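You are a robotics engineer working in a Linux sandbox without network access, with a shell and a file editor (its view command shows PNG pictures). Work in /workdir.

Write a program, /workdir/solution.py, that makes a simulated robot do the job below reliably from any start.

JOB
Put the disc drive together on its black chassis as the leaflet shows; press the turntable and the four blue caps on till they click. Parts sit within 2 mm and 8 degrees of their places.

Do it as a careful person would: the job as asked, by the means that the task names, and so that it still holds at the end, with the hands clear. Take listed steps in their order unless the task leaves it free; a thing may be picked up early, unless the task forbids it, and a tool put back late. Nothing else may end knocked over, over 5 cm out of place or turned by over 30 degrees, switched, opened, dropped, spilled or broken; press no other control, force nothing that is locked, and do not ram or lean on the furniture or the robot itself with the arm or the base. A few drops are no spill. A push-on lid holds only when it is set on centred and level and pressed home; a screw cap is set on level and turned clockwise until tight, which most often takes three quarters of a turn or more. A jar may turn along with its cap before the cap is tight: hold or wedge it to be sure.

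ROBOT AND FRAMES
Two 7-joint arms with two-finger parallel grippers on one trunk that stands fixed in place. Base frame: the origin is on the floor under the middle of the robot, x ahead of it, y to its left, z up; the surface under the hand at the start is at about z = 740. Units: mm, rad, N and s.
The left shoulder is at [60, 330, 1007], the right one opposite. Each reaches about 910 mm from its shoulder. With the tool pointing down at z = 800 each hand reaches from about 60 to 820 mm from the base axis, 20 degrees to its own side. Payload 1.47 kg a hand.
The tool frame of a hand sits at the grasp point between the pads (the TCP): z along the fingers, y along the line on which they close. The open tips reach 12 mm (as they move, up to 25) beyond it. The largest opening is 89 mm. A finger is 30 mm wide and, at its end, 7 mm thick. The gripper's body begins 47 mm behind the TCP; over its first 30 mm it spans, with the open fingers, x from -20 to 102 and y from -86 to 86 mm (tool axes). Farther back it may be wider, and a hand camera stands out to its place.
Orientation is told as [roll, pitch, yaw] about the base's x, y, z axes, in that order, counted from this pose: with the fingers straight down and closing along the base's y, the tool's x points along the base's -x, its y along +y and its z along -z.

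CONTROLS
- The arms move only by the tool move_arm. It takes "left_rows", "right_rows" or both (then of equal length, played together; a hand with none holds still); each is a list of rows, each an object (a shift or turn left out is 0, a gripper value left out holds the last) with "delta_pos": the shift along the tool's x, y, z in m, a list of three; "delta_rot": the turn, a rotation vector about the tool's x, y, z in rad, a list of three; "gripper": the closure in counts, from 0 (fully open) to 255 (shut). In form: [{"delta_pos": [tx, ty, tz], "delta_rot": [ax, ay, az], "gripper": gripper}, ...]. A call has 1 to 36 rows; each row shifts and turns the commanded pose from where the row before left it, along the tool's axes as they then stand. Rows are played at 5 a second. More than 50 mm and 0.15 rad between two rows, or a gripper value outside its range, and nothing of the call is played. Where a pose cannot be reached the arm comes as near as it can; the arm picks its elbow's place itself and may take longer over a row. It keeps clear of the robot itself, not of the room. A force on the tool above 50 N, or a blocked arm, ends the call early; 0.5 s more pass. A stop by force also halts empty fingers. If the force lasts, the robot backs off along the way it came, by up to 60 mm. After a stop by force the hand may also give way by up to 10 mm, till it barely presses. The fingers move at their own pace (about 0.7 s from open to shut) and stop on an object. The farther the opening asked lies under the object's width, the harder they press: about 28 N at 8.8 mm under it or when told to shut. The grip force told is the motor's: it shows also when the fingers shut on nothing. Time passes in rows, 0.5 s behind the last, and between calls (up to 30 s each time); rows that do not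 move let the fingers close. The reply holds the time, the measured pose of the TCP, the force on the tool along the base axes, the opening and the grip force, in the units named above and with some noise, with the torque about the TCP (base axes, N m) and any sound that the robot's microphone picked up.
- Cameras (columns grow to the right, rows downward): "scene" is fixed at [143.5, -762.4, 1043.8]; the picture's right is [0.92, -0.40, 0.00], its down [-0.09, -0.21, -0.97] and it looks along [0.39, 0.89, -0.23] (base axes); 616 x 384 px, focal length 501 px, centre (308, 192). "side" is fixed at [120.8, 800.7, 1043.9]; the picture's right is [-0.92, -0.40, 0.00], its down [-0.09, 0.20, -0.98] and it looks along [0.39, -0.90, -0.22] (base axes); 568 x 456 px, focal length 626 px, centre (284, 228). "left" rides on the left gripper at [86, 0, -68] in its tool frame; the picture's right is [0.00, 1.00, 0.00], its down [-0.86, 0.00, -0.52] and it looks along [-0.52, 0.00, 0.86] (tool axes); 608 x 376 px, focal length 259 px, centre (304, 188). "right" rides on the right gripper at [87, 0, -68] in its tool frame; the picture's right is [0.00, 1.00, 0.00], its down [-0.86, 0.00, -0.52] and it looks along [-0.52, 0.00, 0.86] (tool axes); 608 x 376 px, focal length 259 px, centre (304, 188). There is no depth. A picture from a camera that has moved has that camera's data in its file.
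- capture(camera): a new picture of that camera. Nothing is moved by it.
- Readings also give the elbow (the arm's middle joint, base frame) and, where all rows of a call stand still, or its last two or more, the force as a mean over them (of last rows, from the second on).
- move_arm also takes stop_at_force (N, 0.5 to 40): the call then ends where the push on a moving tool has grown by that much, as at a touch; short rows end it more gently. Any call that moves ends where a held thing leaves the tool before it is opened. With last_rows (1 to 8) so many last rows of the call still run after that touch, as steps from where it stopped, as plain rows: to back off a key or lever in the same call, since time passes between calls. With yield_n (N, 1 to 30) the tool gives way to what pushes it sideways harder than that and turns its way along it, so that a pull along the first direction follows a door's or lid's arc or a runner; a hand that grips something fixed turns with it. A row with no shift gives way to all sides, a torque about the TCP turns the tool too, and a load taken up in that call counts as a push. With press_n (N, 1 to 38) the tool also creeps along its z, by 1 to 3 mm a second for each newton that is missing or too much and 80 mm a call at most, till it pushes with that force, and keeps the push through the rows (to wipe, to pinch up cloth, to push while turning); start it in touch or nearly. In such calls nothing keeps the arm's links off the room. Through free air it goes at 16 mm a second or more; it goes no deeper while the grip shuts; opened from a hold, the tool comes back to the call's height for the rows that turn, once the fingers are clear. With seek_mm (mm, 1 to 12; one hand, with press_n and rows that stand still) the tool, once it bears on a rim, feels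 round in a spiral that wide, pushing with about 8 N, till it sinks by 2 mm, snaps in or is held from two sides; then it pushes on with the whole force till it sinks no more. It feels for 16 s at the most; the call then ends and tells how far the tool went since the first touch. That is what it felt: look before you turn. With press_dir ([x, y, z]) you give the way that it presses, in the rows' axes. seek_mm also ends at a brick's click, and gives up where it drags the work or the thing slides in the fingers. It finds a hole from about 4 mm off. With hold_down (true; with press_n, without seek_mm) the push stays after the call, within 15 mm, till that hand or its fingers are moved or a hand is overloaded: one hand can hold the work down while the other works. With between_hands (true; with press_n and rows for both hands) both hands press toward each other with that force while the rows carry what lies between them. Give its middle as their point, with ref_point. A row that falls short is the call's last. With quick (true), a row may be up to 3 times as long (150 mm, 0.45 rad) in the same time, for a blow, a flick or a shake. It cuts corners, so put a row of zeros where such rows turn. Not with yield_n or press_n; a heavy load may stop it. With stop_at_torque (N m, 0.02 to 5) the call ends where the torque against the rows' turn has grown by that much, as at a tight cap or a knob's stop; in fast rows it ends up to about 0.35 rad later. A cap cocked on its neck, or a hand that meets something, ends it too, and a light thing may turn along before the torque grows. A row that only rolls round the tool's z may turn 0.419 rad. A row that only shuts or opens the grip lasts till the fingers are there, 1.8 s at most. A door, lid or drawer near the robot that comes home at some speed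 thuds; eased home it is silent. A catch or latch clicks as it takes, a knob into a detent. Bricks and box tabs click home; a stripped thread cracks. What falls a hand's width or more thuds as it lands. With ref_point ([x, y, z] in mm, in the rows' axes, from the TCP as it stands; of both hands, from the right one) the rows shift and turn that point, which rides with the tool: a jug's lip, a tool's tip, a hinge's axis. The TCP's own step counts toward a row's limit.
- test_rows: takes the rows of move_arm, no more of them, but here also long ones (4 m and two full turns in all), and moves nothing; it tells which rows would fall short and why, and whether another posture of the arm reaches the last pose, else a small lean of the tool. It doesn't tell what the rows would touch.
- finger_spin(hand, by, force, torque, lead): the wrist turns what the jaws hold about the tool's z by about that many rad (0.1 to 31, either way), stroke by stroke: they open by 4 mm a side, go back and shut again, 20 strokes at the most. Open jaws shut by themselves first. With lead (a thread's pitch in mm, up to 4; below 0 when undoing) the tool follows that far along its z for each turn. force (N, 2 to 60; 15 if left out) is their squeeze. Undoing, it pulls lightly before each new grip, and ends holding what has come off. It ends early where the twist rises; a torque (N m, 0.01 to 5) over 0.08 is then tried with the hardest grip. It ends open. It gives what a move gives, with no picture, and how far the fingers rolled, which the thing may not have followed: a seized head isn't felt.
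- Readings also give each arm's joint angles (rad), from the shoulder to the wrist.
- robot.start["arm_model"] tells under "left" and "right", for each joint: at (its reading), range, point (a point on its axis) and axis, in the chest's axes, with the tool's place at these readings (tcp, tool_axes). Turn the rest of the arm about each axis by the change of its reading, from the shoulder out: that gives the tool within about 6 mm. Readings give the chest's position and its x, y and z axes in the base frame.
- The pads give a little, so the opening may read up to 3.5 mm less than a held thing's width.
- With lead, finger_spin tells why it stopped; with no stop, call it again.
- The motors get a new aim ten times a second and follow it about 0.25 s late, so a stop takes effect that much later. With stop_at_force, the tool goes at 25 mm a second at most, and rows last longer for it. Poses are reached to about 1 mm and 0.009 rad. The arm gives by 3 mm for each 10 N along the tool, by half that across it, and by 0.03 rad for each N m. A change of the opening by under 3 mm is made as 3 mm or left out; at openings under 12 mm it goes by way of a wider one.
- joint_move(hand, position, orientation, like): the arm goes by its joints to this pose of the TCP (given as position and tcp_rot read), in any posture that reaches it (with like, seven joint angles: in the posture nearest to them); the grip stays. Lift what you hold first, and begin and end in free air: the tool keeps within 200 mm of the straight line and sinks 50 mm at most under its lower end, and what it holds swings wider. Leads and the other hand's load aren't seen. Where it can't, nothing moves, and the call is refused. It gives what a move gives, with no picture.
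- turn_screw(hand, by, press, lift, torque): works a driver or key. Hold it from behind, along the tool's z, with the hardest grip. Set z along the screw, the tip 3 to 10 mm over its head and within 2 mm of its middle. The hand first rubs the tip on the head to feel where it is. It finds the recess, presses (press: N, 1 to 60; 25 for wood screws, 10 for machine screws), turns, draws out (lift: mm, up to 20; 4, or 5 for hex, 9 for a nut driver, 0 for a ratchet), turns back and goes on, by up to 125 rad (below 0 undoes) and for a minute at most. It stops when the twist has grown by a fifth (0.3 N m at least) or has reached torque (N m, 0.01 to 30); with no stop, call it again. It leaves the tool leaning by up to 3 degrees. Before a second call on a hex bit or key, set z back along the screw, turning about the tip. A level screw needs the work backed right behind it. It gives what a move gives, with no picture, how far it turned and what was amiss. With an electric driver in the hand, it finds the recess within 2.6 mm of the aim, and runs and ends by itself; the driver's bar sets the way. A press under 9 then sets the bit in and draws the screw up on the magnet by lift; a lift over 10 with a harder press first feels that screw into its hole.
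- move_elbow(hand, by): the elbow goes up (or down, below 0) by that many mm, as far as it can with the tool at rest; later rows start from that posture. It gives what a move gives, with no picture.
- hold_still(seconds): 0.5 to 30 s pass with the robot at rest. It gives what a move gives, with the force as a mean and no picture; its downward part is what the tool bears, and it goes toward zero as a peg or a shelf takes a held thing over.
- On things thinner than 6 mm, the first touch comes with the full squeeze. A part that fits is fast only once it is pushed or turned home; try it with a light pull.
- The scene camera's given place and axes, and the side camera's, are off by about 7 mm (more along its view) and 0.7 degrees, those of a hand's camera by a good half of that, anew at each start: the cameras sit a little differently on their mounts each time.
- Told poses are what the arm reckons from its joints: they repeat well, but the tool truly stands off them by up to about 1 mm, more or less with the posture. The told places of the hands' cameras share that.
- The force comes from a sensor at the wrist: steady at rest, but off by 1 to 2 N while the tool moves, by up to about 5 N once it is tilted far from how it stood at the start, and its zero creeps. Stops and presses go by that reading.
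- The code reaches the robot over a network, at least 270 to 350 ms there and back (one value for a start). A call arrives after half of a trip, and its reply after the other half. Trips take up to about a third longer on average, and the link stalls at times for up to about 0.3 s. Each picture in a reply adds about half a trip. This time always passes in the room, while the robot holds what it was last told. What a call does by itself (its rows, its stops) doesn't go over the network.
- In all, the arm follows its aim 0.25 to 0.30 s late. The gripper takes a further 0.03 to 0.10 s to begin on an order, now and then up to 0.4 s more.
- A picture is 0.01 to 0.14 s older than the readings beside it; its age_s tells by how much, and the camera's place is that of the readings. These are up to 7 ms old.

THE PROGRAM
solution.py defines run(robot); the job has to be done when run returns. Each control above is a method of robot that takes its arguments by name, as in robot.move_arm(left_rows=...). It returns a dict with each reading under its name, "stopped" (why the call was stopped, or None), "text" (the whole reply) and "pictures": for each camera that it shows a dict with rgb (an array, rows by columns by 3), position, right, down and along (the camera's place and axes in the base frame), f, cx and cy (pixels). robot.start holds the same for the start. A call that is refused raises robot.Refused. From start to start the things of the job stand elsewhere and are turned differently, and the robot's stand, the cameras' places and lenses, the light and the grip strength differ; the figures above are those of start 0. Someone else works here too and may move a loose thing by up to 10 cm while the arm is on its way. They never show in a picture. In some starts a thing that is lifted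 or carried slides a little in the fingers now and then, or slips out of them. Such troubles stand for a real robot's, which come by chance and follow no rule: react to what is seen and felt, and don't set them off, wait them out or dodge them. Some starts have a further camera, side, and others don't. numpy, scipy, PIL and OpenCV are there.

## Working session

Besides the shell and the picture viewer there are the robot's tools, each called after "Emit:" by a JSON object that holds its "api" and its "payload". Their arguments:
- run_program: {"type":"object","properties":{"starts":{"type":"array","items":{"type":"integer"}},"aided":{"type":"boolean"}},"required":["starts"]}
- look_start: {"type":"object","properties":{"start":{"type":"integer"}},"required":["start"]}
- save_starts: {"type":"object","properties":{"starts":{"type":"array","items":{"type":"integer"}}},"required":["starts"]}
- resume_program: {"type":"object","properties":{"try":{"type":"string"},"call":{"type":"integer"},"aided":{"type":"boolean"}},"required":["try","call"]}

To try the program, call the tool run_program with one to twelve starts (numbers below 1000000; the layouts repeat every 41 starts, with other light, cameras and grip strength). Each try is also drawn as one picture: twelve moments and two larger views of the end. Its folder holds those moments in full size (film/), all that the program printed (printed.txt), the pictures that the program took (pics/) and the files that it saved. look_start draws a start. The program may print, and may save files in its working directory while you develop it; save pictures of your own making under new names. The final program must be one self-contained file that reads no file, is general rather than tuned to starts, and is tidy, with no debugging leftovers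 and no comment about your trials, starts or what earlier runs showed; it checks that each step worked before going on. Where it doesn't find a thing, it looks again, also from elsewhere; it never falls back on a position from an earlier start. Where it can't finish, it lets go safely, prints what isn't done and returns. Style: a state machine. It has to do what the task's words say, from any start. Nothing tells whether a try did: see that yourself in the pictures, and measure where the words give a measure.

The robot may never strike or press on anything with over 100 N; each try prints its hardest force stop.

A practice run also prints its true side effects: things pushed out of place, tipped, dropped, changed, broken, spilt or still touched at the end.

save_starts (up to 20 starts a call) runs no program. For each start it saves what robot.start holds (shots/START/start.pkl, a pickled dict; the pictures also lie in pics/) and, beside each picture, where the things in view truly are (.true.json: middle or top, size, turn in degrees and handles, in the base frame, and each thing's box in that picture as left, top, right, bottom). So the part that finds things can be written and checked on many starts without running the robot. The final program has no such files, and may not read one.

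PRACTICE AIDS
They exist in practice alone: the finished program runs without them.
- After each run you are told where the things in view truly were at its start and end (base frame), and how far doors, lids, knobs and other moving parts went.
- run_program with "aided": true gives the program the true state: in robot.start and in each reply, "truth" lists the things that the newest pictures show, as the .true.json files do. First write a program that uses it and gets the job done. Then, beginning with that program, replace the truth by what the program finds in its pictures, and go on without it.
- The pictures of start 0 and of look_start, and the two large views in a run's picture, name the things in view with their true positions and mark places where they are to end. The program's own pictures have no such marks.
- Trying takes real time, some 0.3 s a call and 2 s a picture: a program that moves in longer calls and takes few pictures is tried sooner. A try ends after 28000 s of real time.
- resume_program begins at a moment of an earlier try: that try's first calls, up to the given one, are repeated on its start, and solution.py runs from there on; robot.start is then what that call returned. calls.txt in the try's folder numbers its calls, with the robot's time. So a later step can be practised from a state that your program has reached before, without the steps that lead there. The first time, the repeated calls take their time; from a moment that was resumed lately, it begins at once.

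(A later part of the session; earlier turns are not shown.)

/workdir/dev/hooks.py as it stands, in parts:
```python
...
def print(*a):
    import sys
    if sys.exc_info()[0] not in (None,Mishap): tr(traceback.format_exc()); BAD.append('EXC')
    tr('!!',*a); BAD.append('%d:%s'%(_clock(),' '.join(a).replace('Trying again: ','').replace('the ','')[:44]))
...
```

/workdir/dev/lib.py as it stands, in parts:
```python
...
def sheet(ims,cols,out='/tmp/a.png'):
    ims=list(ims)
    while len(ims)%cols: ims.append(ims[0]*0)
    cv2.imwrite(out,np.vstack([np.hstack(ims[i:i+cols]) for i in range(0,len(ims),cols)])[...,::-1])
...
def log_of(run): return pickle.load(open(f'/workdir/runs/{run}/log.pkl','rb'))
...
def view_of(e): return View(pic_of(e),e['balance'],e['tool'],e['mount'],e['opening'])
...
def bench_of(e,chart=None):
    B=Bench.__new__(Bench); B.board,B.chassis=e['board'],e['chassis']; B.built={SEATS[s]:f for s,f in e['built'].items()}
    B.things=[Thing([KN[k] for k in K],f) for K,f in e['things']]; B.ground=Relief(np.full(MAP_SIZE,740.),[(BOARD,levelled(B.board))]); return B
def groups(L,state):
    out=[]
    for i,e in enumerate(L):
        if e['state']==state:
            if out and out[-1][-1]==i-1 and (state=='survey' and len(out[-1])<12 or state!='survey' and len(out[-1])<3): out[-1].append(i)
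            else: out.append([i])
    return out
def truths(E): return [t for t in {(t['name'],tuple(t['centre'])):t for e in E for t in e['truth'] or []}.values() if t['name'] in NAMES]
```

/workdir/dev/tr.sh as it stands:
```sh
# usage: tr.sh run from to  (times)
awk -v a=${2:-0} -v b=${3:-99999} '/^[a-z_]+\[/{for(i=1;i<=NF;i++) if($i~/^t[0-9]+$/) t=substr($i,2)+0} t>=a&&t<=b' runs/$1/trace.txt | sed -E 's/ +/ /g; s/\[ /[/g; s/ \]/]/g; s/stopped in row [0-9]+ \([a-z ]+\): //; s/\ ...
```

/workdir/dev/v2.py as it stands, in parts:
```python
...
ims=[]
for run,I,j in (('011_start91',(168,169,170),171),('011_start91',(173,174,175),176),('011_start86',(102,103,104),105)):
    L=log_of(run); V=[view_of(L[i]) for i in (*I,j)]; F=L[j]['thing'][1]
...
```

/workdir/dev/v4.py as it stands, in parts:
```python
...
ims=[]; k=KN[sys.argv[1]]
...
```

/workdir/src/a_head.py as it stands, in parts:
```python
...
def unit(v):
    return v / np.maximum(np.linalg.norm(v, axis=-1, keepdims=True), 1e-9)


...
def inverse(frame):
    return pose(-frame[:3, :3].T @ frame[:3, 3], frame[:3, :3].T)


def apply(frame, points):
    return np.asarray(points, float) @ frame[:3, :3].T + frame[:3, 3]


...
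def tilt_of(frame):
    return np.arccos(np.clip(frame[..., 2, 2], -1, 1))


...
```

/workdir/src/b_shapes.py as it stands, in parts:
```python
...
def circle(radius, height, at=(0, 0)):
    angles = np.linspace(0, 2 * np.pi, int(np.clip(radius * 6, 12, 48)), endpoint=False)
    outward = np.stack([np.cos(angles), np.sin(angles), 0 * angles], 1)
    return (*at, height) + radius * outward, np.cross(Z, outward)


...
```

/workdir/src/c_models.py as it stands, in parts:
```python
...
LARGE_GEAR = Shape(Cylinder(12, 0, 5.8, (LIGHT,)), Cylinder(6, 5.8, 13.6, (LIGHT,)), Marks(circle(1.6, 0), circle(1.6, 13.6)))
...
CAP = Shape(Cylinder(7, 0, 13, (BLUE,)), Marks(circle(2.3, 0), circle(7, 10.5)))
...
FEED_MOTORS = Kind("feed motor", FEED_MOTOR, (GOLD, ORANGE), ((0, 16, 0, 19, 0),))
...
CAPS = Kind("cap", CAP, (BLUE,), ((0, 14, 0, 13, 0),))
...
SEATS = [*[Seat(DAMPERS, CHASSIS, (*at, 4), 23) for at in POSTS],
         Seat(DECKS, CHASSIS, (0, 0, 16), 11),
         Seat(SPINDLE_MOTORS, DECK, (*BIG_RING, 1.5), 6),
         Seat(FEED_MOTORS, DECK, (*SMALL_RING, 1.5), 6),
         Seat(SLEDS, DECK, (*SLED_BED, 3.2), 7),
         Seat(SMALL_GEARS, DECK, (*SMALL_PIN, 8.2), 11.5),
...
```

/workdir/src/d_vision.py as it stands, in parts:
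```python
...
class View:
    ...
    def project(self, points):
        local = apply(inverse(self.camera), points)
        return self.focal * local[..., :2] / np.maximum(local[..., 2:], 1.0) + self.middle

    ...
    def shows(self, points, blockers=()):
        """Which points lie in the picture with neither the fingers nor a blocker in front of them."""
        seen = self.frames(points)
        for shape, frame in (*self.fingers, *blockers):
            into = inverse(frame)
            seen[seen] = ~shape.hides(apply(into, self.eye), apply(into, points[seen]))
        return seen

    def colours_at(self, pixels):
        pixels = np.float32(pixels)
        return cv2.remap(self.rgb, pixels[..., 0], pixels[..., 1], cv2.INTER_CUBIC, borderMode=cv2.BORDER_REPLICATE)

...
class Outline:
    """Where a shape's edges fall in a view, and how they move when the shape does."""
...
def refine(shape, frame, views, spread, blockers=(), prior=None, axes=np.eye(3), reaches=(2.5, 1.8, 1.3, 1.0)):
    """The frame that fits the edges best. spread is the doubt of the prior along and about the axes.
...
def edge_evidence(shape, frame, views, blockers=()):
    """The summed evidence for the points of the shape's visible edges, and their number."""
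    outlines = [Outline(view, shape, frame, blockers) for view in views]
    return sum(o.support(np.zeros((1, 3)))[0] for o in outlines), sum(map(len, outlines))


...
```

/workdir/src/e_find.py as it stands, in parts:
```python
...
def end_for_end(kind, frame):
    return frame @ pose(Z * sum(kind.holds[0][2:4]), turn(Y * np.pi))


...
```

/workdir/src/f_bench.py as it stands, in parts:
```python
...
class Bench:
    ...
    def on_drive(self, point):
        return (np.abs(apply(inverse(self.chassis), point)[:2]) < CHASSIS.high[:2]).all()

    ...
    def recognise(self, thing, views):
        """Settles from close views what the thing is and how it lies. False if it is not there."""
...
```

```bash
cd /workdir; W=170 bash dev/tr.sh 012_start162 690 975; echo; W=260 bash dev/tr.sh 012_start134 740 890
```

```text
insert[feed motor] t690 #106
 like 0.90
 down left [0.1 0.9 2.8] stop
examine[feed motor] t704 #107
 confirmed feed motor [0.1 -0.3 0.1] e0.54 p0.57 TRUE feed motor d[1.9 -0.7 -0.7] tilt 0
examine[sled] t714 #110
 rec sled True [696.3 -95.5 753.5] tilt 16 e0.52 p0.79 TRUE sled d[1.7 -1.5 -0.5] tilt 14
 plan right RELAY cost 1.5 w26 lean -30 world lean -14 at [-4 0 34.8]
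pick[sled] t727 #113
 pre 0.98 [0.1 0 -0.1]
set_down[sled] t752 #115
 down left [-0.3 0.5 5.3] stop
examine[sled] t763 #115
 rec sled True [440.6 -19.6 756.6] tilt 0 e0.58 p0.82 TRUE sled d[1.4 -0.4 -0.6] tilt 0
 plan right SEAT cost 1.0 w36 lean -0 world lean 0 at [0 0 29.3]
pick[sled] t774 #118
 pre 0.84 [-0.4 0.8 -0]
insert[sled] t788 #120
 like 0.98
 down left [0.2 0.3 0.4] 
examine[sled] t802 #121
 confirmed sled [0.3 -0.1 0.2] e0.60 p0.84 TRUE sled d[2 -0.7 -0.9] tilt 0
examine[small gear] t811 #124
 rec small gear True [660.6 -220.3 754.6] tilt 0 e0.49 p0.70 TRUE small gear d[1.4 -1.7 -0.6] tilt 0
 plan right SEAT cost 2.0 w12 lean -0 world lean 0 at [-7 0 31.4]
pick[small gear] t824 #127
 pre 0.66 [0.4 0.4 0]
insert[small gear] t840 #129
 elbow r [0.6 0.7 -0.6 1.6 0.5 1 1.9] -> [0.3 0.6 -0.2 1.6 0.1 0.9 2.2] tool [0.2 -0.3 -0.1]
 like 0.83
 down left [0.2 0.3 3.2] stop
examine[small gear] t857 #130
 confirmed small gear [-0.2 0.2 0.4] e0.51 p0.70 TRUE small gear d[2.2 -0.4 -1.3] tilt 0
examine[large gear] t866 #133
 rec large gear True [427.8 -249.5 754.7] tilt 0 e0.53 p0.50 TRUE large gear d[1.2 -0.5 -0.7] tilt 0
 plan right SEAT cost 2.5 w12 lean -0 world lean -0 at [-4 0 32.9]
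pick[large gear] t879 #136
 pre 0.66 [0.2 0.3 0.1]
insert[large gear] t898 #138
 like 0.88
 down left [0.1 -0.3 4.6] stop
 like 0.86
 down left [0.1 0.3 4.5] stop
 like 0.76
 down left [0.2 1 4.8] stop
 like 0.76
 down left [0.3 0.7 3.9] stop
 like 0.69
 down left [-0.6 0.6 4.5] stop
 like 0.70
 down left [-0.3 -0.2 3.9] stop
 like 0.64
 down left [0.7 -0.5 5.5] stop
!! Trying again: the large gear does not go in.
recover[large gear] t956 #145
set_down[large gear] t959 #145
 down left [0.3 1 3.1] stop
examine[large gear] t970 #145
 rec large gear True [440.1 -79.7 754.7] tilt 0 e0.57 p0.42 TRUE large gear d[1.9 -0.3 -0.7] tilt 0
 plan right SEAT cost 2.3 w12 lean -0 world lean -0 at [7 0 32.9]

examine[small gear] t750 #121
 elbow r [-0 0.4 0.7 2 -0.3 0.8 -0.8] -> [0.2 0.4 0.4 2 -0.2 0.8 -0.8] tool [0.2 -0.2 -0.3]
 confirmed small gear [-0.3 -0 0.4] e0.56 p0.67 TRUE small gear d[0 -0.1 -1] tilt 0
examine[large gear] t761 #124
 rec large gear True [331.3 -351.4 753] tilt 38 e0.43 p0.59 TRUE large gear d[-0.3 -0.6 -1] tilt 38
 plan left RELAY cost 2.7 w12 lean -0 world lean -38 at [0 0 32.9]
pick[large gear] t774 #127
 cannot l [315.2 -351.4 799.6] q [0.2 -0.4 -0.5 2.3 -0.2 1.3 -1.4] row 19, 20 (row 19: the arm would meet the other arm; short by 32.0 mm and 0.052 rad; no clear posture reaches the last pose from here; it does with 
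 cannot l [315.2 -351.4 799.6] q [0.2 -0.4 -0.5 2.3 -0.2 1.3 -1.4] row 19, 20, 21 (row 19: the arm would meet the other arm; short by 24.0 mm and 0.035 rad; no clear posture reaches the last pose from here; it does w
 cannot l [315.2 -351.4 799.6] q [0.2 -0.4 -0.5 2.3 -0.2 1.3 -1.4] row 20, 21 (row 20: the arm would meet the other arm; short by 44.0 mm and 0.07 rad; no clear posture reaches the last pose from here; it does with t
 cannot l [315.2 -351.4 799.6] q [0.2 -0.4 -0.5 2.3 -0.2 1.3 -1.4] row 20, 21, 22 (row 20: the arm would meet the other arm; short by 29.0 mm and 0.052 rad; no clear posture reaches the last pose from here; it does w
 elbow l [0.2 -0.4 -0.5 2.3 -0.2 1.3 -1.4] -> [-0 -0.4 -0.3 2.3 -0.1 1.2 -1.5] tool [-0.1 0.1 -0.2]
 cannot l [315.2 -351.4 799.6] q [-0 -0.4 -0.3 2.3 -0.1 1.2 -1.5] row 19, 20 (row 19: the arm would meet the other arm; short by 31.0 mm and 0.052 rad; no clear posture reaches the last pose from here; it does with 
 cannot l [315.2 -351.4 799.6] q [-0 -0.4 -0.3 2.3 -0.1 1.2 -1.5] row 19, 20, 21 (row 19: the arm would meet the other arm; short by 21.0 mm and 0.035 rad; no clear posture reaches the last pose from here; it does w
 cannot l [315.2 -351.4 799.6] q [-0 -0.4 -0.3 2.3 -0.1 1.2 -1.5] row 20, 21 (row 20: the arm would meet the other arm; short by 43.0 mm and 0.07 rad; no clear posture reaches the last pose from here; it does with t
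 cannot l [315.2 -351.4 799.6] q [-0 -0.4 -0.3 2.3 -0.1 1.2 -1.5] row 20, 21, 22 (row 20: the arm would meet the other arm; short by 29.0 mm and 0.052 rad; no clear posture reaches the last pose from here; it does w
!! Trying again: the arm has no free way.
recover[large gear] t784 #127
survey[large gear] t790 #127
 stock 6 + 9 chassis [531.2 -51.1 748.8]
 cpu 16
examine[large gear] t840 #139
 rec large gear True [331.4 -351.5 752.7] tilt 38 e0.43 p0.60 TRUE large gear d[-0.4 -0.5 -0.7] tilt 38
 plan left RELAY cost 2.7 w12 lean -0 world lean 38 at [4 0 32.9]
pick[large gear] t866 #142
 cannot l [318.4 -351.4 801.6] q [-0 -0.4 -0.3 2.3 -0.1 1.2 -1.5] row 18, 19, 20 (row 18: the arm would meet the other arm; short by 45.0 mm and 0.105 rad; no clear posture reaches the last pose from here; it does w
 cannot l [318.4 -351.4 801.6] q [-0 -0.4 -0.3 2.3 -0.1 1.2 -1.5] row 18, 19, 20, 21 (row 18: the arm would meet the other arm; short by 45.0 mm and 0.105 rad; no clear posture reaches the last pose from here; it do
 cannot l [318.4 -351.4 801.6] q [-0 -0.4 -0.3 2.3 -0.1 1.2 -1.5] row 18, 19, 20, 21 (row 18: the arm would meet the other arm; short by 42.0 mm and 0.105 rad; no clear posture reaches the last pose from here; it do
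 cannot l [318.4 -351.4 801.6] q [-0 -0.4 -0.3 2.3 -0.1 1.2 -1.5] row 18, 19, 20, 21, 22 (row 18: the arm would meet the other arm; short by 33.0 mm and 0.087 rad; no clear posture reaches the last pose from here; i
 elbow l [-0 -0.4 -0.3 2.3 -0.1 1.2 -1.5] -> [-0 -0.4 -0.3 2.3 -0.1 1.2 -1.5] tool [0.1 -0.4 0.1]
 cannot l [318.4 -351.4 801.6] q [-0 -0.4 -0.3 2.3 -0.1 1.2 -1.5] row 18, 19, 20 (row 18: the arm would meet the other arm; short by 45.0 mm and 0.105 rad; no clear posture reaches the last pose from here; it does w
 cannot l [318.4 -351.4 801.6] q [-0 -0.4 -0.3 2.3 -0.1 1.2 -1.5] row 18, 19, 20, 21 (row 18: the arm would meet the other arm; short by 43.0 mm and 0.105 rad; no clear posture reaches the last pose from here; it do
 cannot l [318.4 -351.4 801.6] q [-0 -0.4 -0.3 2.3 -0.1 1.2 -1.5] row 18, 19, 20, 21 (row 18: the arm would meet the other arm; short by 42.0 mm and 0.105 rad; no clear posture reaches the last pose from here; it do
 cannot l [318.4 -351.4 801.6] q [-0 -0.4 -0.3 2.3 -0.1 1.2 -1.5] row 18, 19, 20, 21, 22 (row 18: the arm would meet the other arm; short by 33.0 mm and 0.087 rad; no clear posture reaches the last pose from here; i
!! Trying again: the arm has no free way.
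recover[large gear] t879 #142
survey[large gear] t885 #142
 elbow r [-0.2 0.6 0.7 1.6 -0.1 1.1 -1.6] -> [-0.1 0.5 0.5 1.6 0 1.1 -1.7] tool [0 -0.3 0]
 stock 6 + 9 chassis [531.3 -51.2 748.9]
 cpu 15
```

```bash
cd /workdir; cat dev/v4.py; cat dev/v1.py; cat > /tmp/v.py <<'E'
exec(open('/workdir/dev/lib.py').read())
L=log_of('012_start162'); ims=[]
for i in (136,137,138,139,141,144):
    e=L[i]; v=view_of(e); B=bench_of(e)
    it=[]
    if e['held'] is not None: it.append((LARGE_GEAR,v.tool@e['held']))
    print(i,e['state'],v.tool[:3,3],e['held'] if e['held'] is None else e['held'][:3,3], [(t['centre'],t.get('tilt')) for t in e['truth'] if t['name']=='large gear'], None if e['held'] is None else apply(v.tool@e['held'],LARGE_GEAR.middle))
    im=cv2.resize(v.rgb[130:330,200:410].clip(0,255).astype('u1'),None,fx=3,fy=3,interpolation=cv2.INTER_CUBIC); ims.append(im)
sheet(ims,3)
E
rm -f /tmp/a.png; python /tmp/v.py
```

```text
from lib import *
# v4.py kind runs : overlay of the fit on the examine views
ims=[]; k=KN[sys.argv[1]]
for run in sys.argv[2:]:
    L=log_of(run); G=[g for g in groups(L,'examine') if SEATS[L[g[0]]['seat']].kind is k][:2]
    for g in G:
        V=[view_of(L[i]) for i in g]; e=L[g[0]]; B=bench_of(e); th=min(B.things,key=lambda t:np.abs(t.frame-e['thing'][1]).max()); B.recognise(th,V)
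        for v in V[:2]:
            h=int(v.focal*19/np.linalg.norm(th.middle-v.eye)); u=v.project(th.middle); im=cv2.resize(cv2.getRectSubPix(v.rgb,(2*h,2*h),tuple(map(float,u))),(300,300),interpolation=cv2.INTER_CUBIC).clip(0,255).astype('u1')
            for p in (Outline(v,k.shape,th.frame).pixels-u)*150/h+149.5: cv2.circle(im,tuple(np.int32(p)),1,(0,0,255) if k is SMALL_GEARS else (255,0,255),-1)
            ims.append(im)
sheet(ims,4)
from lib import *
KN={k.name:k for k in NAMES.values()}
# usage: v1.py kind run:idx ...   crops about the true place of that kind
ims=[]
for a in sys.argv[2:]:
    run,I=a.split(':'); L=log_of(run)
    for i in map(int,I.split(',')):
        e=L[i]; v=view_of(e); T=[t for t in e['truth'] if NAMES.get(t['name']) is KN[sys.argv[1]]]
        t=min(T,key=lambda t:np.linalg.norm(t['centre']-v.eye)); u=v.project(np.array(t['centre'],float)); h=int(v.focal*17/np.linalg.norm(t['centre']-v.eye))
        im=cv2.getRectSubPix(np.uint8((pic_of(e)['rgb']*(BOARD_COLOUR/e['balance'])).clip(0,255)),(2*h,2*h),tuple(map(float,u))); ims.append(cv2.resize(im,(250,250),interpolation=cv2.INTER_CUBIC))
sheet(ims,5)
136 pick [ 427.2 -253.4  806.5] None [([429.0, -250.0, 754.0], 0)] None
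137 pick [ 427.  -253.5  781.4] [-4.25  0.12 33.47] [([429.0, -250.0, 755.0], 0)] [ 427.95 -249.31  754.74]
138 insert [550.8 -17.6 828.3] [-4.6   0.03 33.45] [([552.0, -15.0, 802.0], 0)] [550.69 -13.07 801.63]
139 insert [551.1 -17.5 825.2] [-4.63  0.02 33.45] [([552.0, -14.0, 798.0], 1)] [551.01 -12.95 798.54]
141 insert [551.2 -19.7 825.1] [-4.73  0.01 33.45] [([552.0, -17.0, 798.0], 3)] [551.04 -15.   798.44]
144 insert [550.7 -15.6 825.5] [-4.63  0.01 33.44] [([552.0, -12.0, 799.0], 3)] [550.57 -10.38 798.94]
```

View /tmp/a.png

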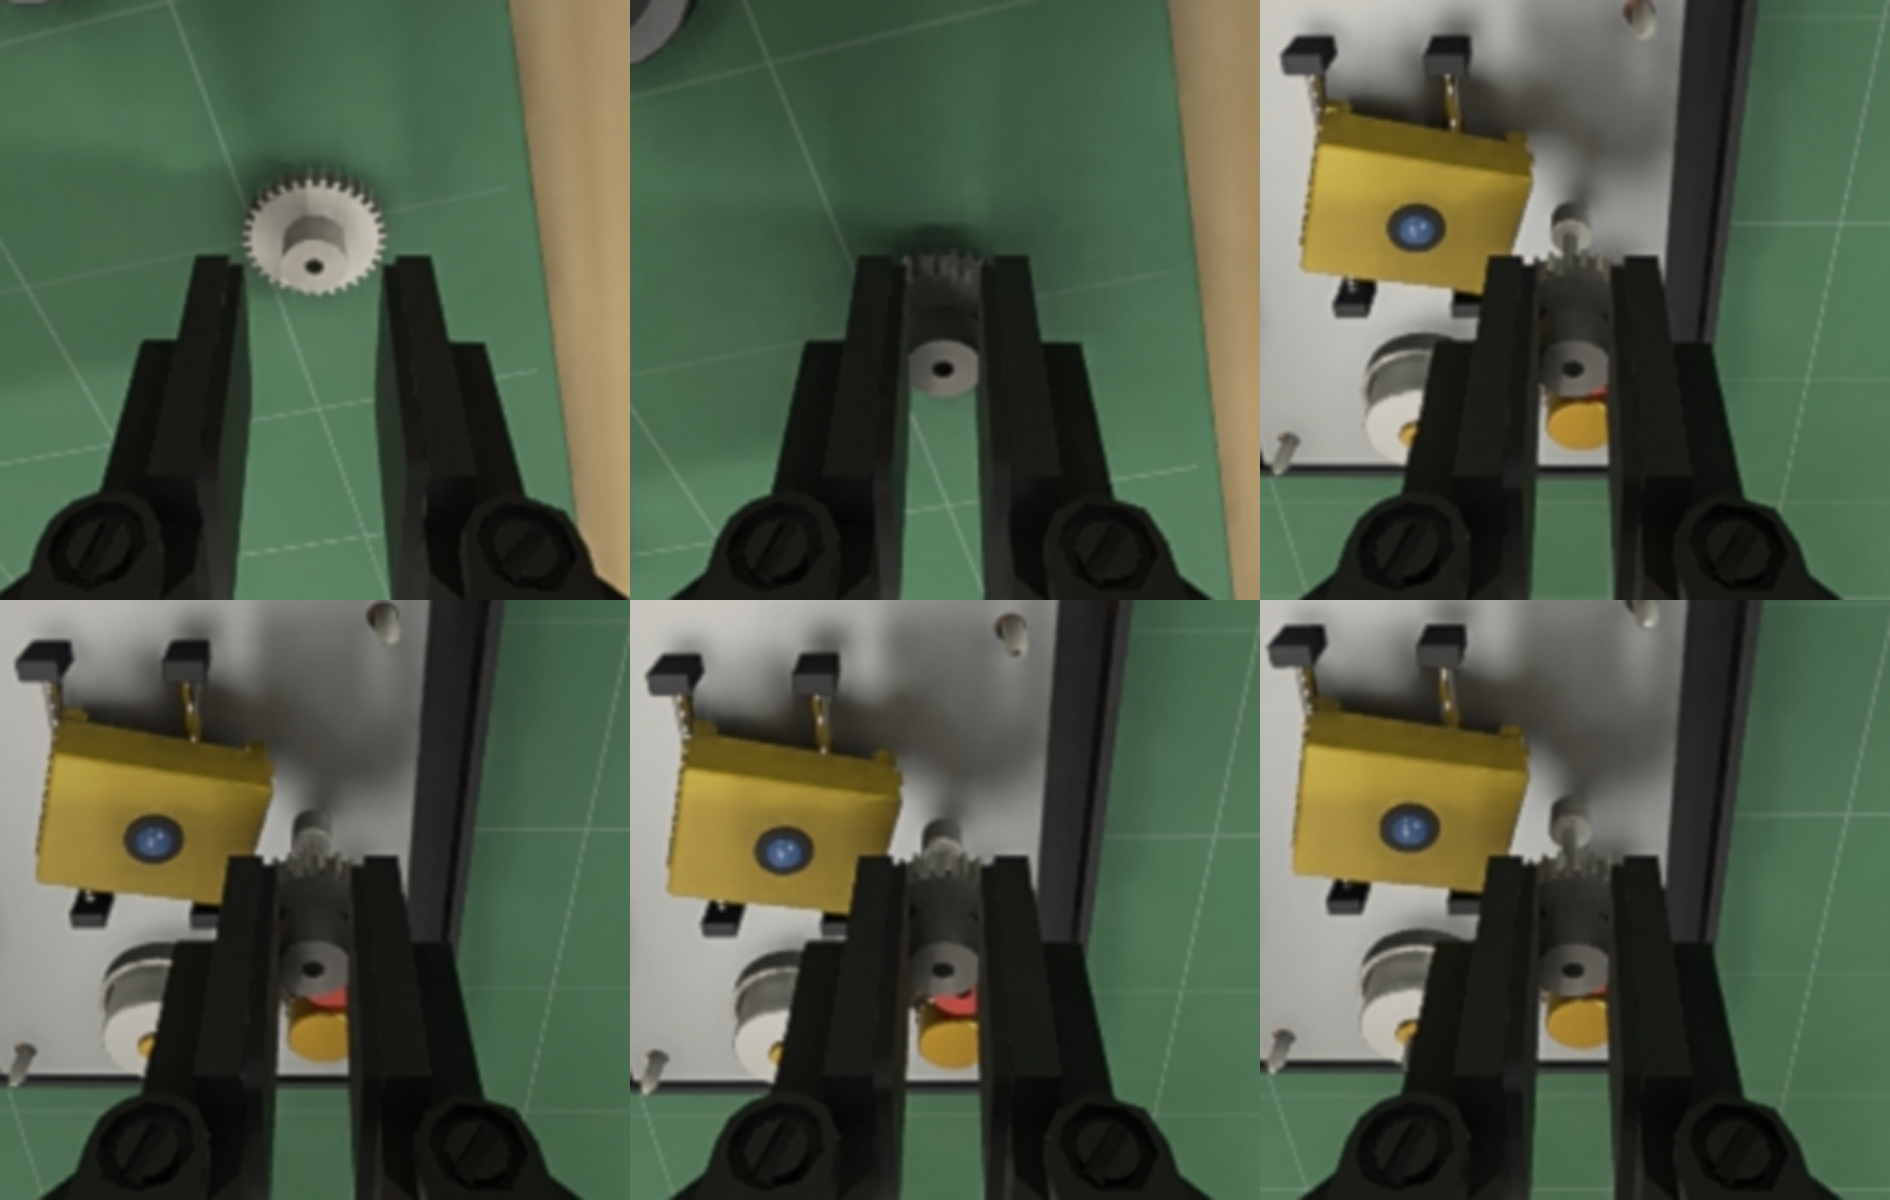

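```bash
cd /workdir; cat > /tmp/v.py <<'E'
exec(open('/workdir/dev/lib.py').read())
L=log_of('012_start162')
for i in range(119,146):
    e=L[i]
    print(i,e['state'],e['arm'],round(e['clock']),e['tool'][:3,3],'x',e['tool'][:3,0],[(t['centre'],t.get('yaw'),t.get('tilt')) for t in e['truth'] if t['name'] in('laser sled','steel deck')])
E
python /tmp/v.py; sed -n '1,400p' runs/012_start162/calls.txt | head -5; awk '$0~/ 8[0-9][0-9]\.[0-9]/' runs/012_start162/calls.txt | cut -c1-150 | sed -n '1,3p'
```

```text
119 pick right 786 [440.2 -18.7 778.1] x [-0.02 -1.   -0.  ] [([581.0, -2.0, 774.0], -90.0, 0), ([442.0, -20.0, 757.0], -91.0, 0)]
120 insert right 791 [583.8 -23.1 815.2] x [ 0.   -1.    0.01] [([581.0, -2.0, 774.0], -90.0, 0), ([585.0, -25.0, 794.0], -90.0, 0)]
121 examine right 804 [658.6   2.7 832.7] x [ 0.01 -1.   -0.  ] [([581.0, -2.0, 774.0], -90.0, 0), ([585.0, -24.0, 776.0], -89.0, 0)]
122 examine right 808 [582.7  48.4 864.9] x [ 0.01 -1.   -0.  ] [([581.0, -2.0, 774.0], -90.0, 0), ([585.0, -24.0, 776.0], -89.0, 0)]
123 examine right 811 [507.5   2.1 832.8] x [ 0.01 -1.    0.  ] [([581.0, -2.0, 774.0], -90.0, 0), ([585.0, -24.0, 776.0], -89.0, 0)]
124 examine right 817 [ 593.6 -177.6  810.7] x [-0.25 -0.97  0.  ] [([581.0, -2.0, 774.0], -90.0, 0), ([585.0, -24.0, 776.0], -89.0, 0)]
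125 examine right 820 [ 678.4 -152.2  843.6] x [-0.25 -0.97  0.  ] [([581.0, -2.0, 774.0], -90.0, 0), ([585.0, -24.0, 776.0], -89.0, 0)]
126 examine right 824 [ 740.1 -216.2  811.9] x [-0.25 -0.97  0.  ] [([581.0, -2.0, 774.0], -90.0, 0), ([585.0, -24.0, 776.0], -89.0, 0)]
127 pick right 832 [ 656.9 -226.2  805.4] x [-0.47 -0.88 -0.  ] [([581.0, -2.0, 774.0], -90.0, 0), ([585.0, -24.0, 776.0], -89.0, 0)]
128 pick right 837 [ 657.9 -226.2  779.4] x [-0.47 -0.88 -0.  ] [([581.0, -2.0, 774.0], -90.0, 0), ([585.0, -24.0, 776.0], -89.0, 0)]
129 insert right 845 [545.3   2.4 825.8] x [-0.   -1.    0.01] [([581.0, -2.0, 774.0], -90.0, 0), ([585.0, -24.0, 776.0], -89.0, 0)]
130 examine right 860 [622.   33.  835.5] x [-0.01 -1.    0.  ] [([582.0, -2.0, 774.0], -90.0, 0), ([580.0, -26.0, 777.0], -106.0, 10)]
131 examine right 863 [547.6  81.1 867.8] x [-0.01 -1.    0.  ] [([582.0, -2.0, 774.0], -90.0, 0), ([580.0, -26.0, 777.0], -106.0, 10)]
132 examine right 866 [471.4  35.4 835.6] x [-0.01 -1.    0.  ] [([582.0, -2.0, 774.0], -90.0, 0), ([580.0, -26.0, 777.0], -106.0, 10)]
133 examine right 872 [ 362.2 -205.2  811.9] x [-0.26 -0.96  0.  ] [([582.0, -2.0, 774.0], -90.0, 0), ([580.0, -26.0, 777.0], -106.0, 10)]
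134 examine right 875 [ 447.  -180.9  844.5] x [-0.27 -0.96  0.  ] [([582.0, -2.0, 774.0], -90.0, 0), ([580.0, -26.0, 777.0], -106.0, 10)]
135 examine right 879 [ 506.8 -245.8  812.8] x [-0.27 -0.96  0.01] [([582.0, -2.0, 774.0], -90.0, 0), ([580.0, -26.0, 777.0], -106.0, 10)]
136 pick right 889 [ 427.2 -253.4  806.5] x [-0.25 -0.97 -0.  ] [([582.0, -2.0, 774.0], -90.0, 0), ([580.0, -26.0, 777.0], -106.0, 10)]
137 pick right 895 [ 427.  -253.5  781.4] x [-0.25 -0.97 -0.  ] [([582.0, -2.0, 774.0], -90.0, 0), ([580.0, -26.0, 777.0], -106.0, 10)]
138 insert right 901 [550.8 -17.6 828.3] x [-0. -1.  0.] [([582.0, -2.0, 774.0], -90.0, 0), ([580.0, -26.0, 777.0], -106.0, 10)]
139 insert right 909 [551.1 -17.5 825.2] x [-0. -1.  0.] [([582.0, -2.0, 774.0], -90.0, 0), ([581.0, -26.0, 777.0], -106.0, 10)]
140 insert right 917 [551.3 -16.4 825.2] x [-0. -1.  0.] [([582.0, -2.0, 774.0], -90.0, 0), ([581.0, -26.0, 777.0], -106.0, 10)]
141 insert right 925 [551.2 -19.7 825.1] x [-0. -1.  0.] [([582.0, -2.0, 774.0], -90.0, 0), ([581.0, -26.0, 777.0], -106.0, 10)]
142 insert right 933 [550.2 -18.1 825.2] x [-0.   -1.   -0.01] [([582.0, -2.0, 774.0], -90.0, 0), ([581.0, -25.0, 778.0], -106.0, 10)]
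143 insert right 940 [552.5 -18.7 825.2] x [ 0.   -1.   -0.01] [([582.0, -2.0, 774.0], -90.0, 0), ([581.0, -25.0, 777.0], -105.0, 10)]
144 insert right 948 [550.7 -15.6 825.5] x [-0.   -1.   -0.02] [([582.0, -2.0, 774.0], -90.0, 0), ([581.0, -25.0, 777.0], -105.0, 10)]
145 examine right 973 [356.3 -80.7 820.5] x [ 0.25 -0.97  0.  ] [([582.0, -2.0, 774.0], -90.0, 0), ([581.0, -25.0, 777.0], -105.0, 10)]
1 0.3 s capture
2 0.9 s capture
3 1.4 s capture
4 6.4 s move_elbow
5 6.8 s test_rows
464 801.7 s move_arm
465 802.2 s test_rows
466 804.5 s move_arm
```

```bash
cd /workdir; cat > /tmp/v.py <<'E'
exec(open('/workdir/dev/lib.py').read())
ims=[]
for run,i0 in (('012_start150',150),('012_start139',163),('012_start125',None),('011_start103',None)):
    L=log_of(run)
    if i0 is None:
        G=[g for g in groups(L,'examine') if SEATS[L[g[0]]['seat']].kind is CAPS and tilt_of(L[g[0]]['thing'][1])>1]
        if not G: continue
        i0=G[0][0]
    V=[view_of(L[i]) for i in range(i0,i0+3)]; e=L[i0]; B=bench_of(e); th=min(B.things,key=lambda t:np.abs(t.frame-e['thing'][1]).max()); print(run,'survey axis',th.frame[:3,2]); B.recognise(th,V); print(th.middle,th.frame[:3,2])
    for f in (th.frame, refine(CAP,end_for_end(CAPS,th.frame),V,(2,2,2,.1,.1,.1))): print('   ',f[:3,2],edge_evidence(CAP,f,V))
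    for v in V+[view_of(L[i0+3]),view_of(L[i0+4])]:
        h=int(v.focal*15/np.linalg.norm(th.middle-v.eye)); u=v.project(th.middle); im=cv2.resize(cv2.getRectSubPix(v.rgb,(2*h,2*h),tuple(map(float,u))),(280,280),interpolation=cv2.INTER_CUBIC).clip(0,255).astype('u1')
        for p in (Outline(v,CAP,th.frame).pixels-u)*140/h+139.5: cv2.circle(im,tuple(np.int32(p)),1,(255,0,255),-1)
        ims.append(im)
sheet(ims,5)
E
rm -f /tmp/a.png; python /tmp/v.py
```

```text
012_start150 survey axis [ 1.   -0.03  0.05]
[ 705.76 -208.15  747.8 ] [-1.    0.04 -0.  ]
    [-1.    0.04 -0.  ] (np.float32(164.64499), 348)
    [ 1.   -0.04  0.03] (np.float32(150.01335), 312)
012_start139 survey axis [0.07 0.15 0.99]
[ 469.67 -379.67  747.54] [-0.99  0.11  0.06]
    [-0.99  0.11  0.06] (np.float32(145.3781), 318)
    [ 0.99 -0.12 -0.06] (np.float32(130.62775), 291)
012_start125 survey axis [-1.    0.06  0.  ]
[324.58  50.45 747.51] [-1.    0.06  0.02]
    [-1.    0.06  0.02] (np.float32(189.70346), 349)
    [ 1.   -0.06 -0.02] (np.float32(162.04625), 309)
```

View /tmp/a.png

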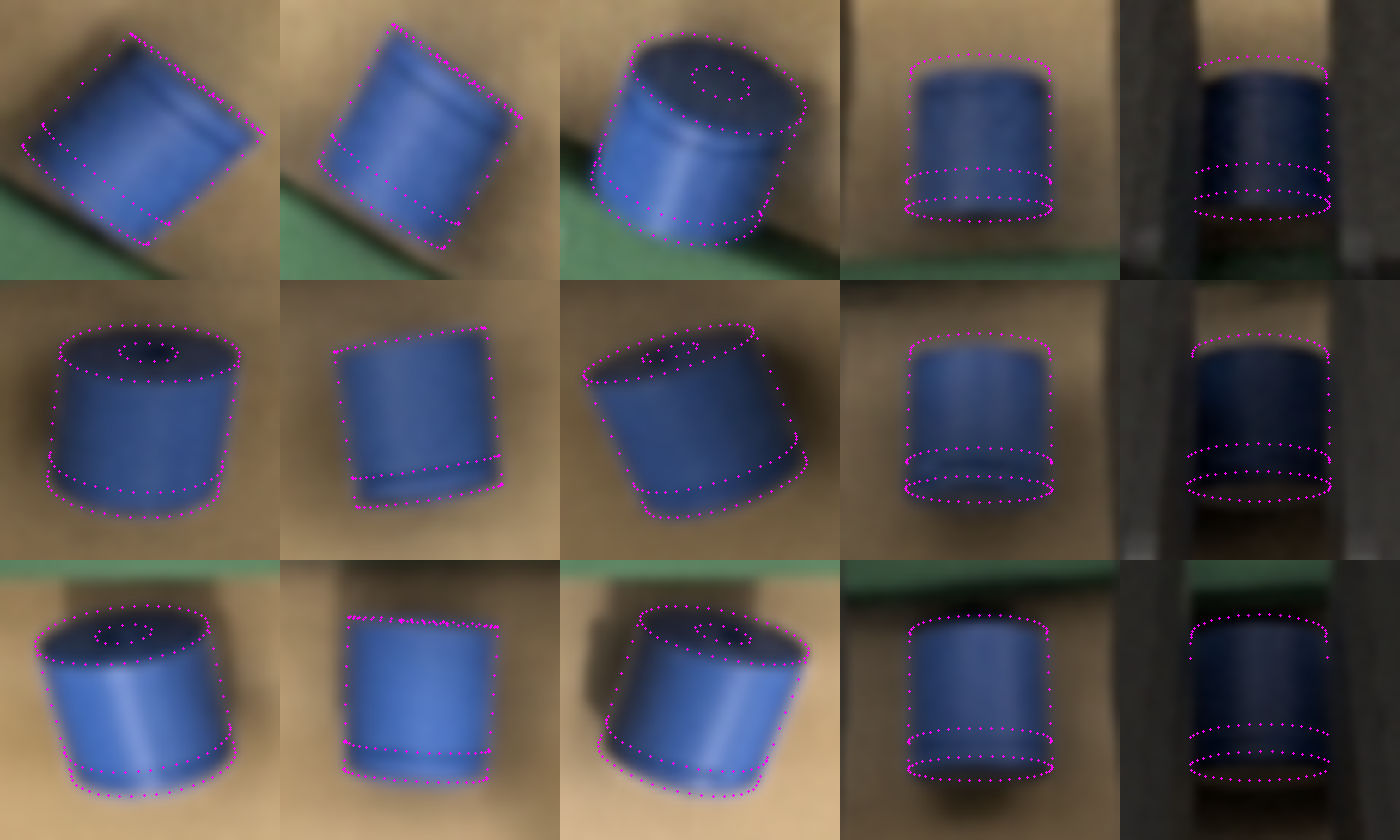

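```bash
cd /workdir; cat > /tmp/v.py <<'E'
exec(open('/workdir/dev/lib.py').read())
ims=[]
for run in ('012_start150','012_start162','011_start91'):
    L=log_of(run); k=FEED_MOTORS
    G=[g for g in groups(L,'examine') if SEATS[L[g[0]]['seat']].kind is k][:2]
    for g in G:
        V=[view_of(L[i]) for i in g]; e=L[g[0]]; B=bench_of(e); th=min(B.things,key=lambda t:np.abs(t.frame-e['thing'][1]).max()); B.recognise(th,V); print(run,th.middle)
        for f in (th.frame, refine(k.shape,end_for_end(k,th.frame),V,(2,2,2,.1,.1,.1))): ev,n=edge_evidence(k.shape,f,V); print('   ',f[:3,2],ev,n,ev-.25*n)
        for v in V:
            h=int(v.focal*16/np.linalg.norm(th.middle-v.eye)); u=v.project(th.middle); im=cv2.resize(cv2.getRectSubPix(v.rgb,(2*h,2*h),tuple(map(float,u))),(250,250),interpolation=cv2.INTER_CUBIC).clip(0,255).astype('u1')
            ims.append(im)
sheet(ims,6)
E
rm -f /tmp/a.png; python /tmp/v.py
```

```text
012_start150 [ 715.41 -245.77  748.29]
    [ 1.   -0.03 -0.03] 165.53331 337 81.28331
    [-1.    0.04  0.07] 137.91287 333 54.662872
012_start150 [419.49 -80.8  757.28]
    [ 0. -0.  1.] 171.29791 330 88.79791
    [ 0.01 -0.04 -1.  ] 131.68326 299 56.933258
012_start162 [726.19 -46.21 748.  ]
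    [ 1.    0.03 -0.05] 163.45895 351 75.708954
    [-1.   -0.03  0.09] 141.75562 356 52.755615
012_start162 [441.23 -19.37 756.18]
    [ 0.86 -0.51 -0.03] 145.49335 344 59.493347
    [-0.85  0.53  0.04] 115.13809 332 32.138092
011_start91 [762.96 -47.78 748.91]
    [ 1.    0.01 -0.06] 185.013 353 96.763
    [-1.    0.01  0.09] 157.9013 358 68.401306
011_start91 [492.04 -70.02 757.01]
    [ 0.86 -0.5  -0.01] 196.86472 359 107.114716
    [-0.86  0.51  0.05] 133.05038 332 50.050385
```

View /tmp/a.png

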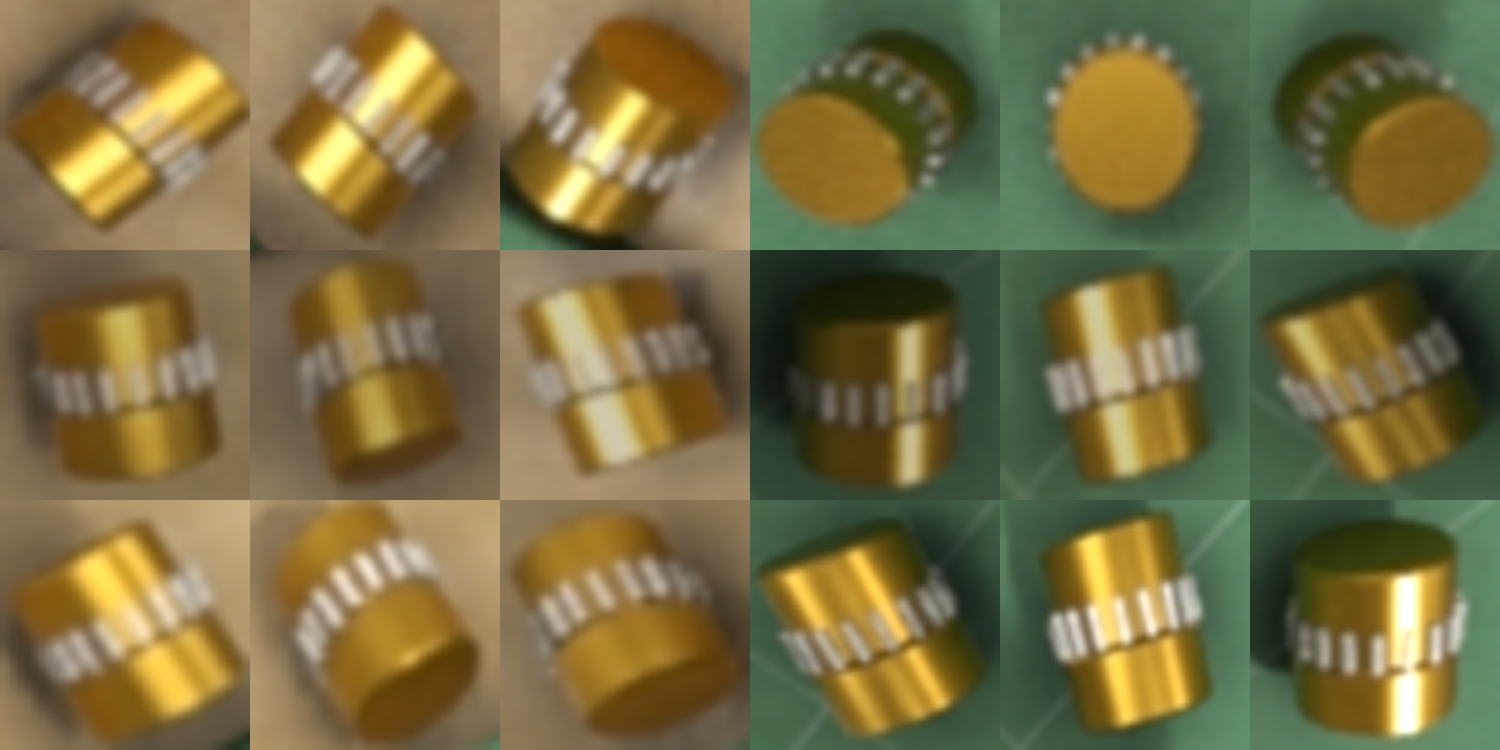

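```bash
cd /workdir; cat > /tmp/v.py <<'E'
exec(open('/workdir/dev/lib.py').read())
def bright(v,P): return np.log(v.colours_at(v.project(P)[None])[0].sum(1)+20)
def groove(frame,views,blockers=()):
    out=[]
    for h in (9.9,10.2,10.5,10.8,11.1):
        s=n=0
        for v in views:
            P=circle(7,h)[0]; eye=apply(inverse(frame),v.eye); keep=(unit(eye-P)*unit(P*[1,1,0])).sum(1)>0.4
            P=P[keep]; P=P[v.shows(apply(frame,P),blockers)]
            if len(P):
                a,b,c=(bright(v,apply(frame,P+Z*d)) for d in(-1.1,0,1.1)); s+=(np.minimum(a,c)-b).sum(); n+=len(P)
        out.append(s/(n+5))
    return max(out),np.argmax(out)
def hole(frame,views):
    out=[]
    for v in views:
        eye=apply(inverse(frame),v.eye)
        if unit(eye)[2]<-.2: out.append(np.median(bright(v,apply(frame,circle(4,0)[0])))-bright(v,apply(frame,circle(.8,0)[0])).mean())
    return np.round(out,2)
import os
for run in sorted(os.listdir('runs')):
    if not run.startswith(('011','012')): continue
    L=log_of(run); seen=set(); up=[]
    for g in groups(L,'examine'):
        e=L[g[0]]
        if SEATS[e['seat']].kind is not CAPS: continue
        V=[view_of(L[i]) for i in g]; B=bench_of(e); th=min(B.things,key=lambda t:np.abs(t.frame-e['thing'][1]).max())
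        if B.on_drive(th.middle): continue
        t=min(truths([L[i] for i in g]),key=lambda t:np.linalg.norm(t['centre']-th.middle))
        if tuple(t['centre']) in seen or t.get('tilt',0)<5 and len(up)>1: continue
        seen.add(tuple(t['centre']))
        if not B.recognise(th,V) or th.kinds!=[CAPS]: continue
        a,b=th.frame,end_for_end(CAPS,th.frame)
        if t.get('tilt',0)<5: up.append('%.2f/%.2f'%(groove(a,V)[0],groove(b,V)[0]))
        else: print(run,t['centre'],t['tilt'],a[:3,2],'groove %.2f@%d %.2f@%d'%(*groove(a,V),*groove(b,V)),'hole',hole(a,V),hole(b,V))
    print('   upright',up)
E
python /tmp/v.py
```

```text
011_start103 [372.0, -246.0, 747.0] 87 [-1.   -0.04  0.04] groove 0.11@3 -0.00@4 hole [0.3] []
011_start103 [706.0, -234.0, 747.0] 87 [ 0.99 -0.15  0.05] groove 0.14@3 -0.01@0 hole [] [0.]
   upright ['0.02/0.06', '0.02/0.03']
   upright ['-0.01/0.05', '-0.02/0.07']
   upright ['-0.03/0.06', '0.04/0.07']
   upright ['0.01/0.03', '0.02/0.03']
   upright ['0.03/0.03', '0.02/0.02']
   upright ['0.05/0.05', '0.01/0.03']
012_start125 [324.0, 51.0, 747.0] 90 [-1.    0.06  0.02] groove 0.07@3 -0.01@2 hole [0.1  0.28] []
   upright ['0.03/0.04', '0.02/0.02']
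   upright ['0.01/-0.00', '0.02/0.03']
   upright ['-0.03/0.06', '-0.00/0.05']
012_start139 [469.0, -380.0, 747.0] 87 [-0.99  0.11  0.06] groove 0.06@3 -0.01@3 hole [0.37 0.1 ] []
   upright ['0.01/0.04']
   upright ['0.05/0.05', '0.04/0.07']
012_start150 [706.0, -208.0, 747.0] 87 [-1.    0.04 -0.  ] groove -0.01@1 0.08@2 hole [-0.01] []
012_start150 [446.0, -59.0, 754.0] 180 [-0. -0. -1.] groove -0.03@0 -0.01@1 hole [1.66 1.47 1.35] []
   upright ['0.04/0.04', '0.01/0.04']
   upright ['0.04/0.06', '0.01/0.04']
   upright ['-0.02/0.02', '0.06/0.05']
   upright ['0.05/0.06', '0.01/0.03']
   upright []
```

```bash
cd /workdir; for r in 012_start133 012_start139 012_start162 012_start134 012_start125 012_start160; do echo "== $r"; grep -v -E "elbow|cannot|mv . t[0-9]+  at .*w 0.0" runs/$r/trace.txt | grep -B3 -A7 -E "!!.*(sled can|not where|missed|left the tool)" | grep -v -E "^(recover|  cpu)" | sed -E 's/ +/ /g; s/\[ /[/g; s/ \]/]/g; s/stopped in row [0-9]+ \([a-z ]+\): //; s/\.([] ])/\1/g' | cut -c1-130; done
```

```text
== 012_start133
 rec sled True [527.8 -227.8 756.6] tilt 0 e0.69 p0.74 TRUE sled d[0.2 -0.2 -0.6] tilt 0
 nb sled True [527.8 -227.7 756.6] tilt 0 e0.65 p0.73 TRUE sled d[0.2 -0.3 -0.6] tilt 0
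 nb feed motor True [527.9 -231.6 754.6] tilt 35 e0.60 p-0.10 TRUE sled d[0.1 3.6 1.4] tilt 0
!! Trying again: the sled can't be gripped as it lies.
survey[sled] t651 #97
 stock 8 + 7 chassis [680.3 -50.2 748.1]
 odd ['spindle motor', 'turntable', 'large gear'] [795.7 -348.2 752.9] TRUE turntable d[4.3 0.2 -0.9] tilt 33
examine[sled] t702 #109
 rec sled True [527.8 -227.8 756.6] tilt 0 e0.62 p0.81 TRUE sled d[0.2 -0.2 -0.6] tilt 0
== 012_start139
pick[damper] t127 #23
 pre 0.72 [-0.2 0.3 0]
 down left [0.7 0.7 2.6] stop
!! Trying again: the fingers missed the damper.
survey[damper] t147 #24
 large 0.44 board [1.5 -1.9 -0.3]
 stock 15 + 0 chassis [681.4 -49.9 748.2]
examine[damper] t196 #36
 rec damper True [489.3 76.7 754] tilt 0 e0.63 p0.82 TRUE damper d[-0.3 0.3 -0] tilt 0
--
 confirmed small gear [-0.1 0.5 0.3] e0.54 p0.71 TRUE small gear d[-0.2 -0.5 -1.1] tilt 0
examine[large gear] t799 #130
 rec large gear False [530.2 -77.1 755] tilt 0 e0.06 p-0.99 TRUE large gear d[-8.2 -96.9 -1] tilt 0
!! Trying again: the large gear is not where it was.
survey[large gear] t823 #133
 stock 6 + 9 chassis [681.6 -49.2 748.8]
examine[large gear] t870 #145
 rec large gear True [521.6 -173.8 754.7] tilt 0 e0.63 p0.49 TRUE large gear d[0.4 -0.2 -0.7] tilt 0
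 plan right SEAT cost 2.2 w12 lean -0 world lean -0 at [4 0 32.9]
== 012_start162
 confirmed damper [0.1 0.2 -0.4] e0.63 p0.76 TRUE damper d[-0.6 -0.5 -0.2] tilt 0
examine[damper] t225 #38
 rec damper False [559.8 124.6 754.4] tilt 0 e0.02 p-0.99 TRUE damper d[62.2 -70.6 3.6] tilt 0
!! Trying again: the damper is not where it was.
survey[damper] t244 #41
 stock 13 + 2 chassis [579.5 0.8 747.6]
 odd ['spindle motor', 'large gear', 'turntable'] [385.7 -60 767.9] TRUE spindle motor d[1.3 -1 -7.9] tilt 0
examine[damper] t298 #53
 rec damper True [474.8 169.4 754] tilt 0 e0.60 p0.84 TRUE damper d[0.2 0.6 -0] tilt 0
== 012_start134
pick[deck] t338 #60
 pre 0.81 [-0.1 0.2 -0.1]
insert[deck] t357 #62
!! Trying again: the held thing left the tool; the commanded pose is now the measured one.
survey[deck] t365 #62
 large 0.40 board [1.3 -0.2 -0.6]
 stock 11 + 4 chassis [531.3 -50.8 748.4]
examine[deck] t417 #74
 rec deck True [515 159 765.3] tilt 0 e0.62 p0.84 TRUE deck d[-0 -0 -0.3] tilt 0
--
 plan right SEAT cost 0.1 w14 lean -0 world lean 0 at [0 0 26.9]
pick[cap] t1151 #180
 pre 0.04 [2.9 -0.8 0]
!! Trying again: the cap is not where it was.
survey[cap] t1162 #181
 stock 4 + 11 chassis [531.8 -51 748.6]
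examine[cap] t1225 #193
 rec cap True [419.3 -159.2 754.4] tilt 0 e0.62 p0.78 TRUE cap d[-0.3 0.2 -0.4] tilt 0
 plan right SEAT cost 0.1 w14 lean -0 world lean 0 at [0 0 26.9]
== 012_start125
 pre 0.91 [0.3 -0.3 -0.5]
insert[deck] t413 #67
 mv l t416 at [598.7 94.1 827.2] miss [21.8 94.7 -6.8] F [0.2 0.2 0.4] w 30.7 the held thing left the tool; the commanded pose i 
!! Trying again: the held thing left the tool; the commanded pose is now the measured one.
survey[deck] t421 #67
 stock 11 + 4 chassis [531.3 -0.6 748.3]
examine[deck] t473 #79
 rec deck True [583.4 161.4 764.4] tilt 7 e0.63 p0.86 TRUE deck d[-0.4 0.6 -0.4] tilt 7
 plan left SEAT cost 0.6 w40 lean -0 world lean 7 at [-45 0 30.2]
== 012_start160
 pre 0.91 [-0.5 -0.4 -0.1]
insert[turntable] t764 #130
 mv r t767 at [675.9 -63 829.8] miss [-12.9 -101.8 -7.9] F [-0.1 -0.1 -0.8] w 6.0 the held thing left the tool; the commanded pose
!! Trying again: the held thing left the tool; the commanded pose is now the measured one.
survey[turntable] t772 #130
 stock 5 + 10 chassis [680.7 -0.8 748.8]
examine[turntable] t819 #142
 rec turntable True [657.6 -159.6 753.8] tilt 0 e0.69 p0.84 TRUE turntable d[0.4 -0.4 0.2] tilt 0
 plan right SEAT cost 2.9 w15 lean -10 world lean -10 at [-13.5 0 32.1]
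```

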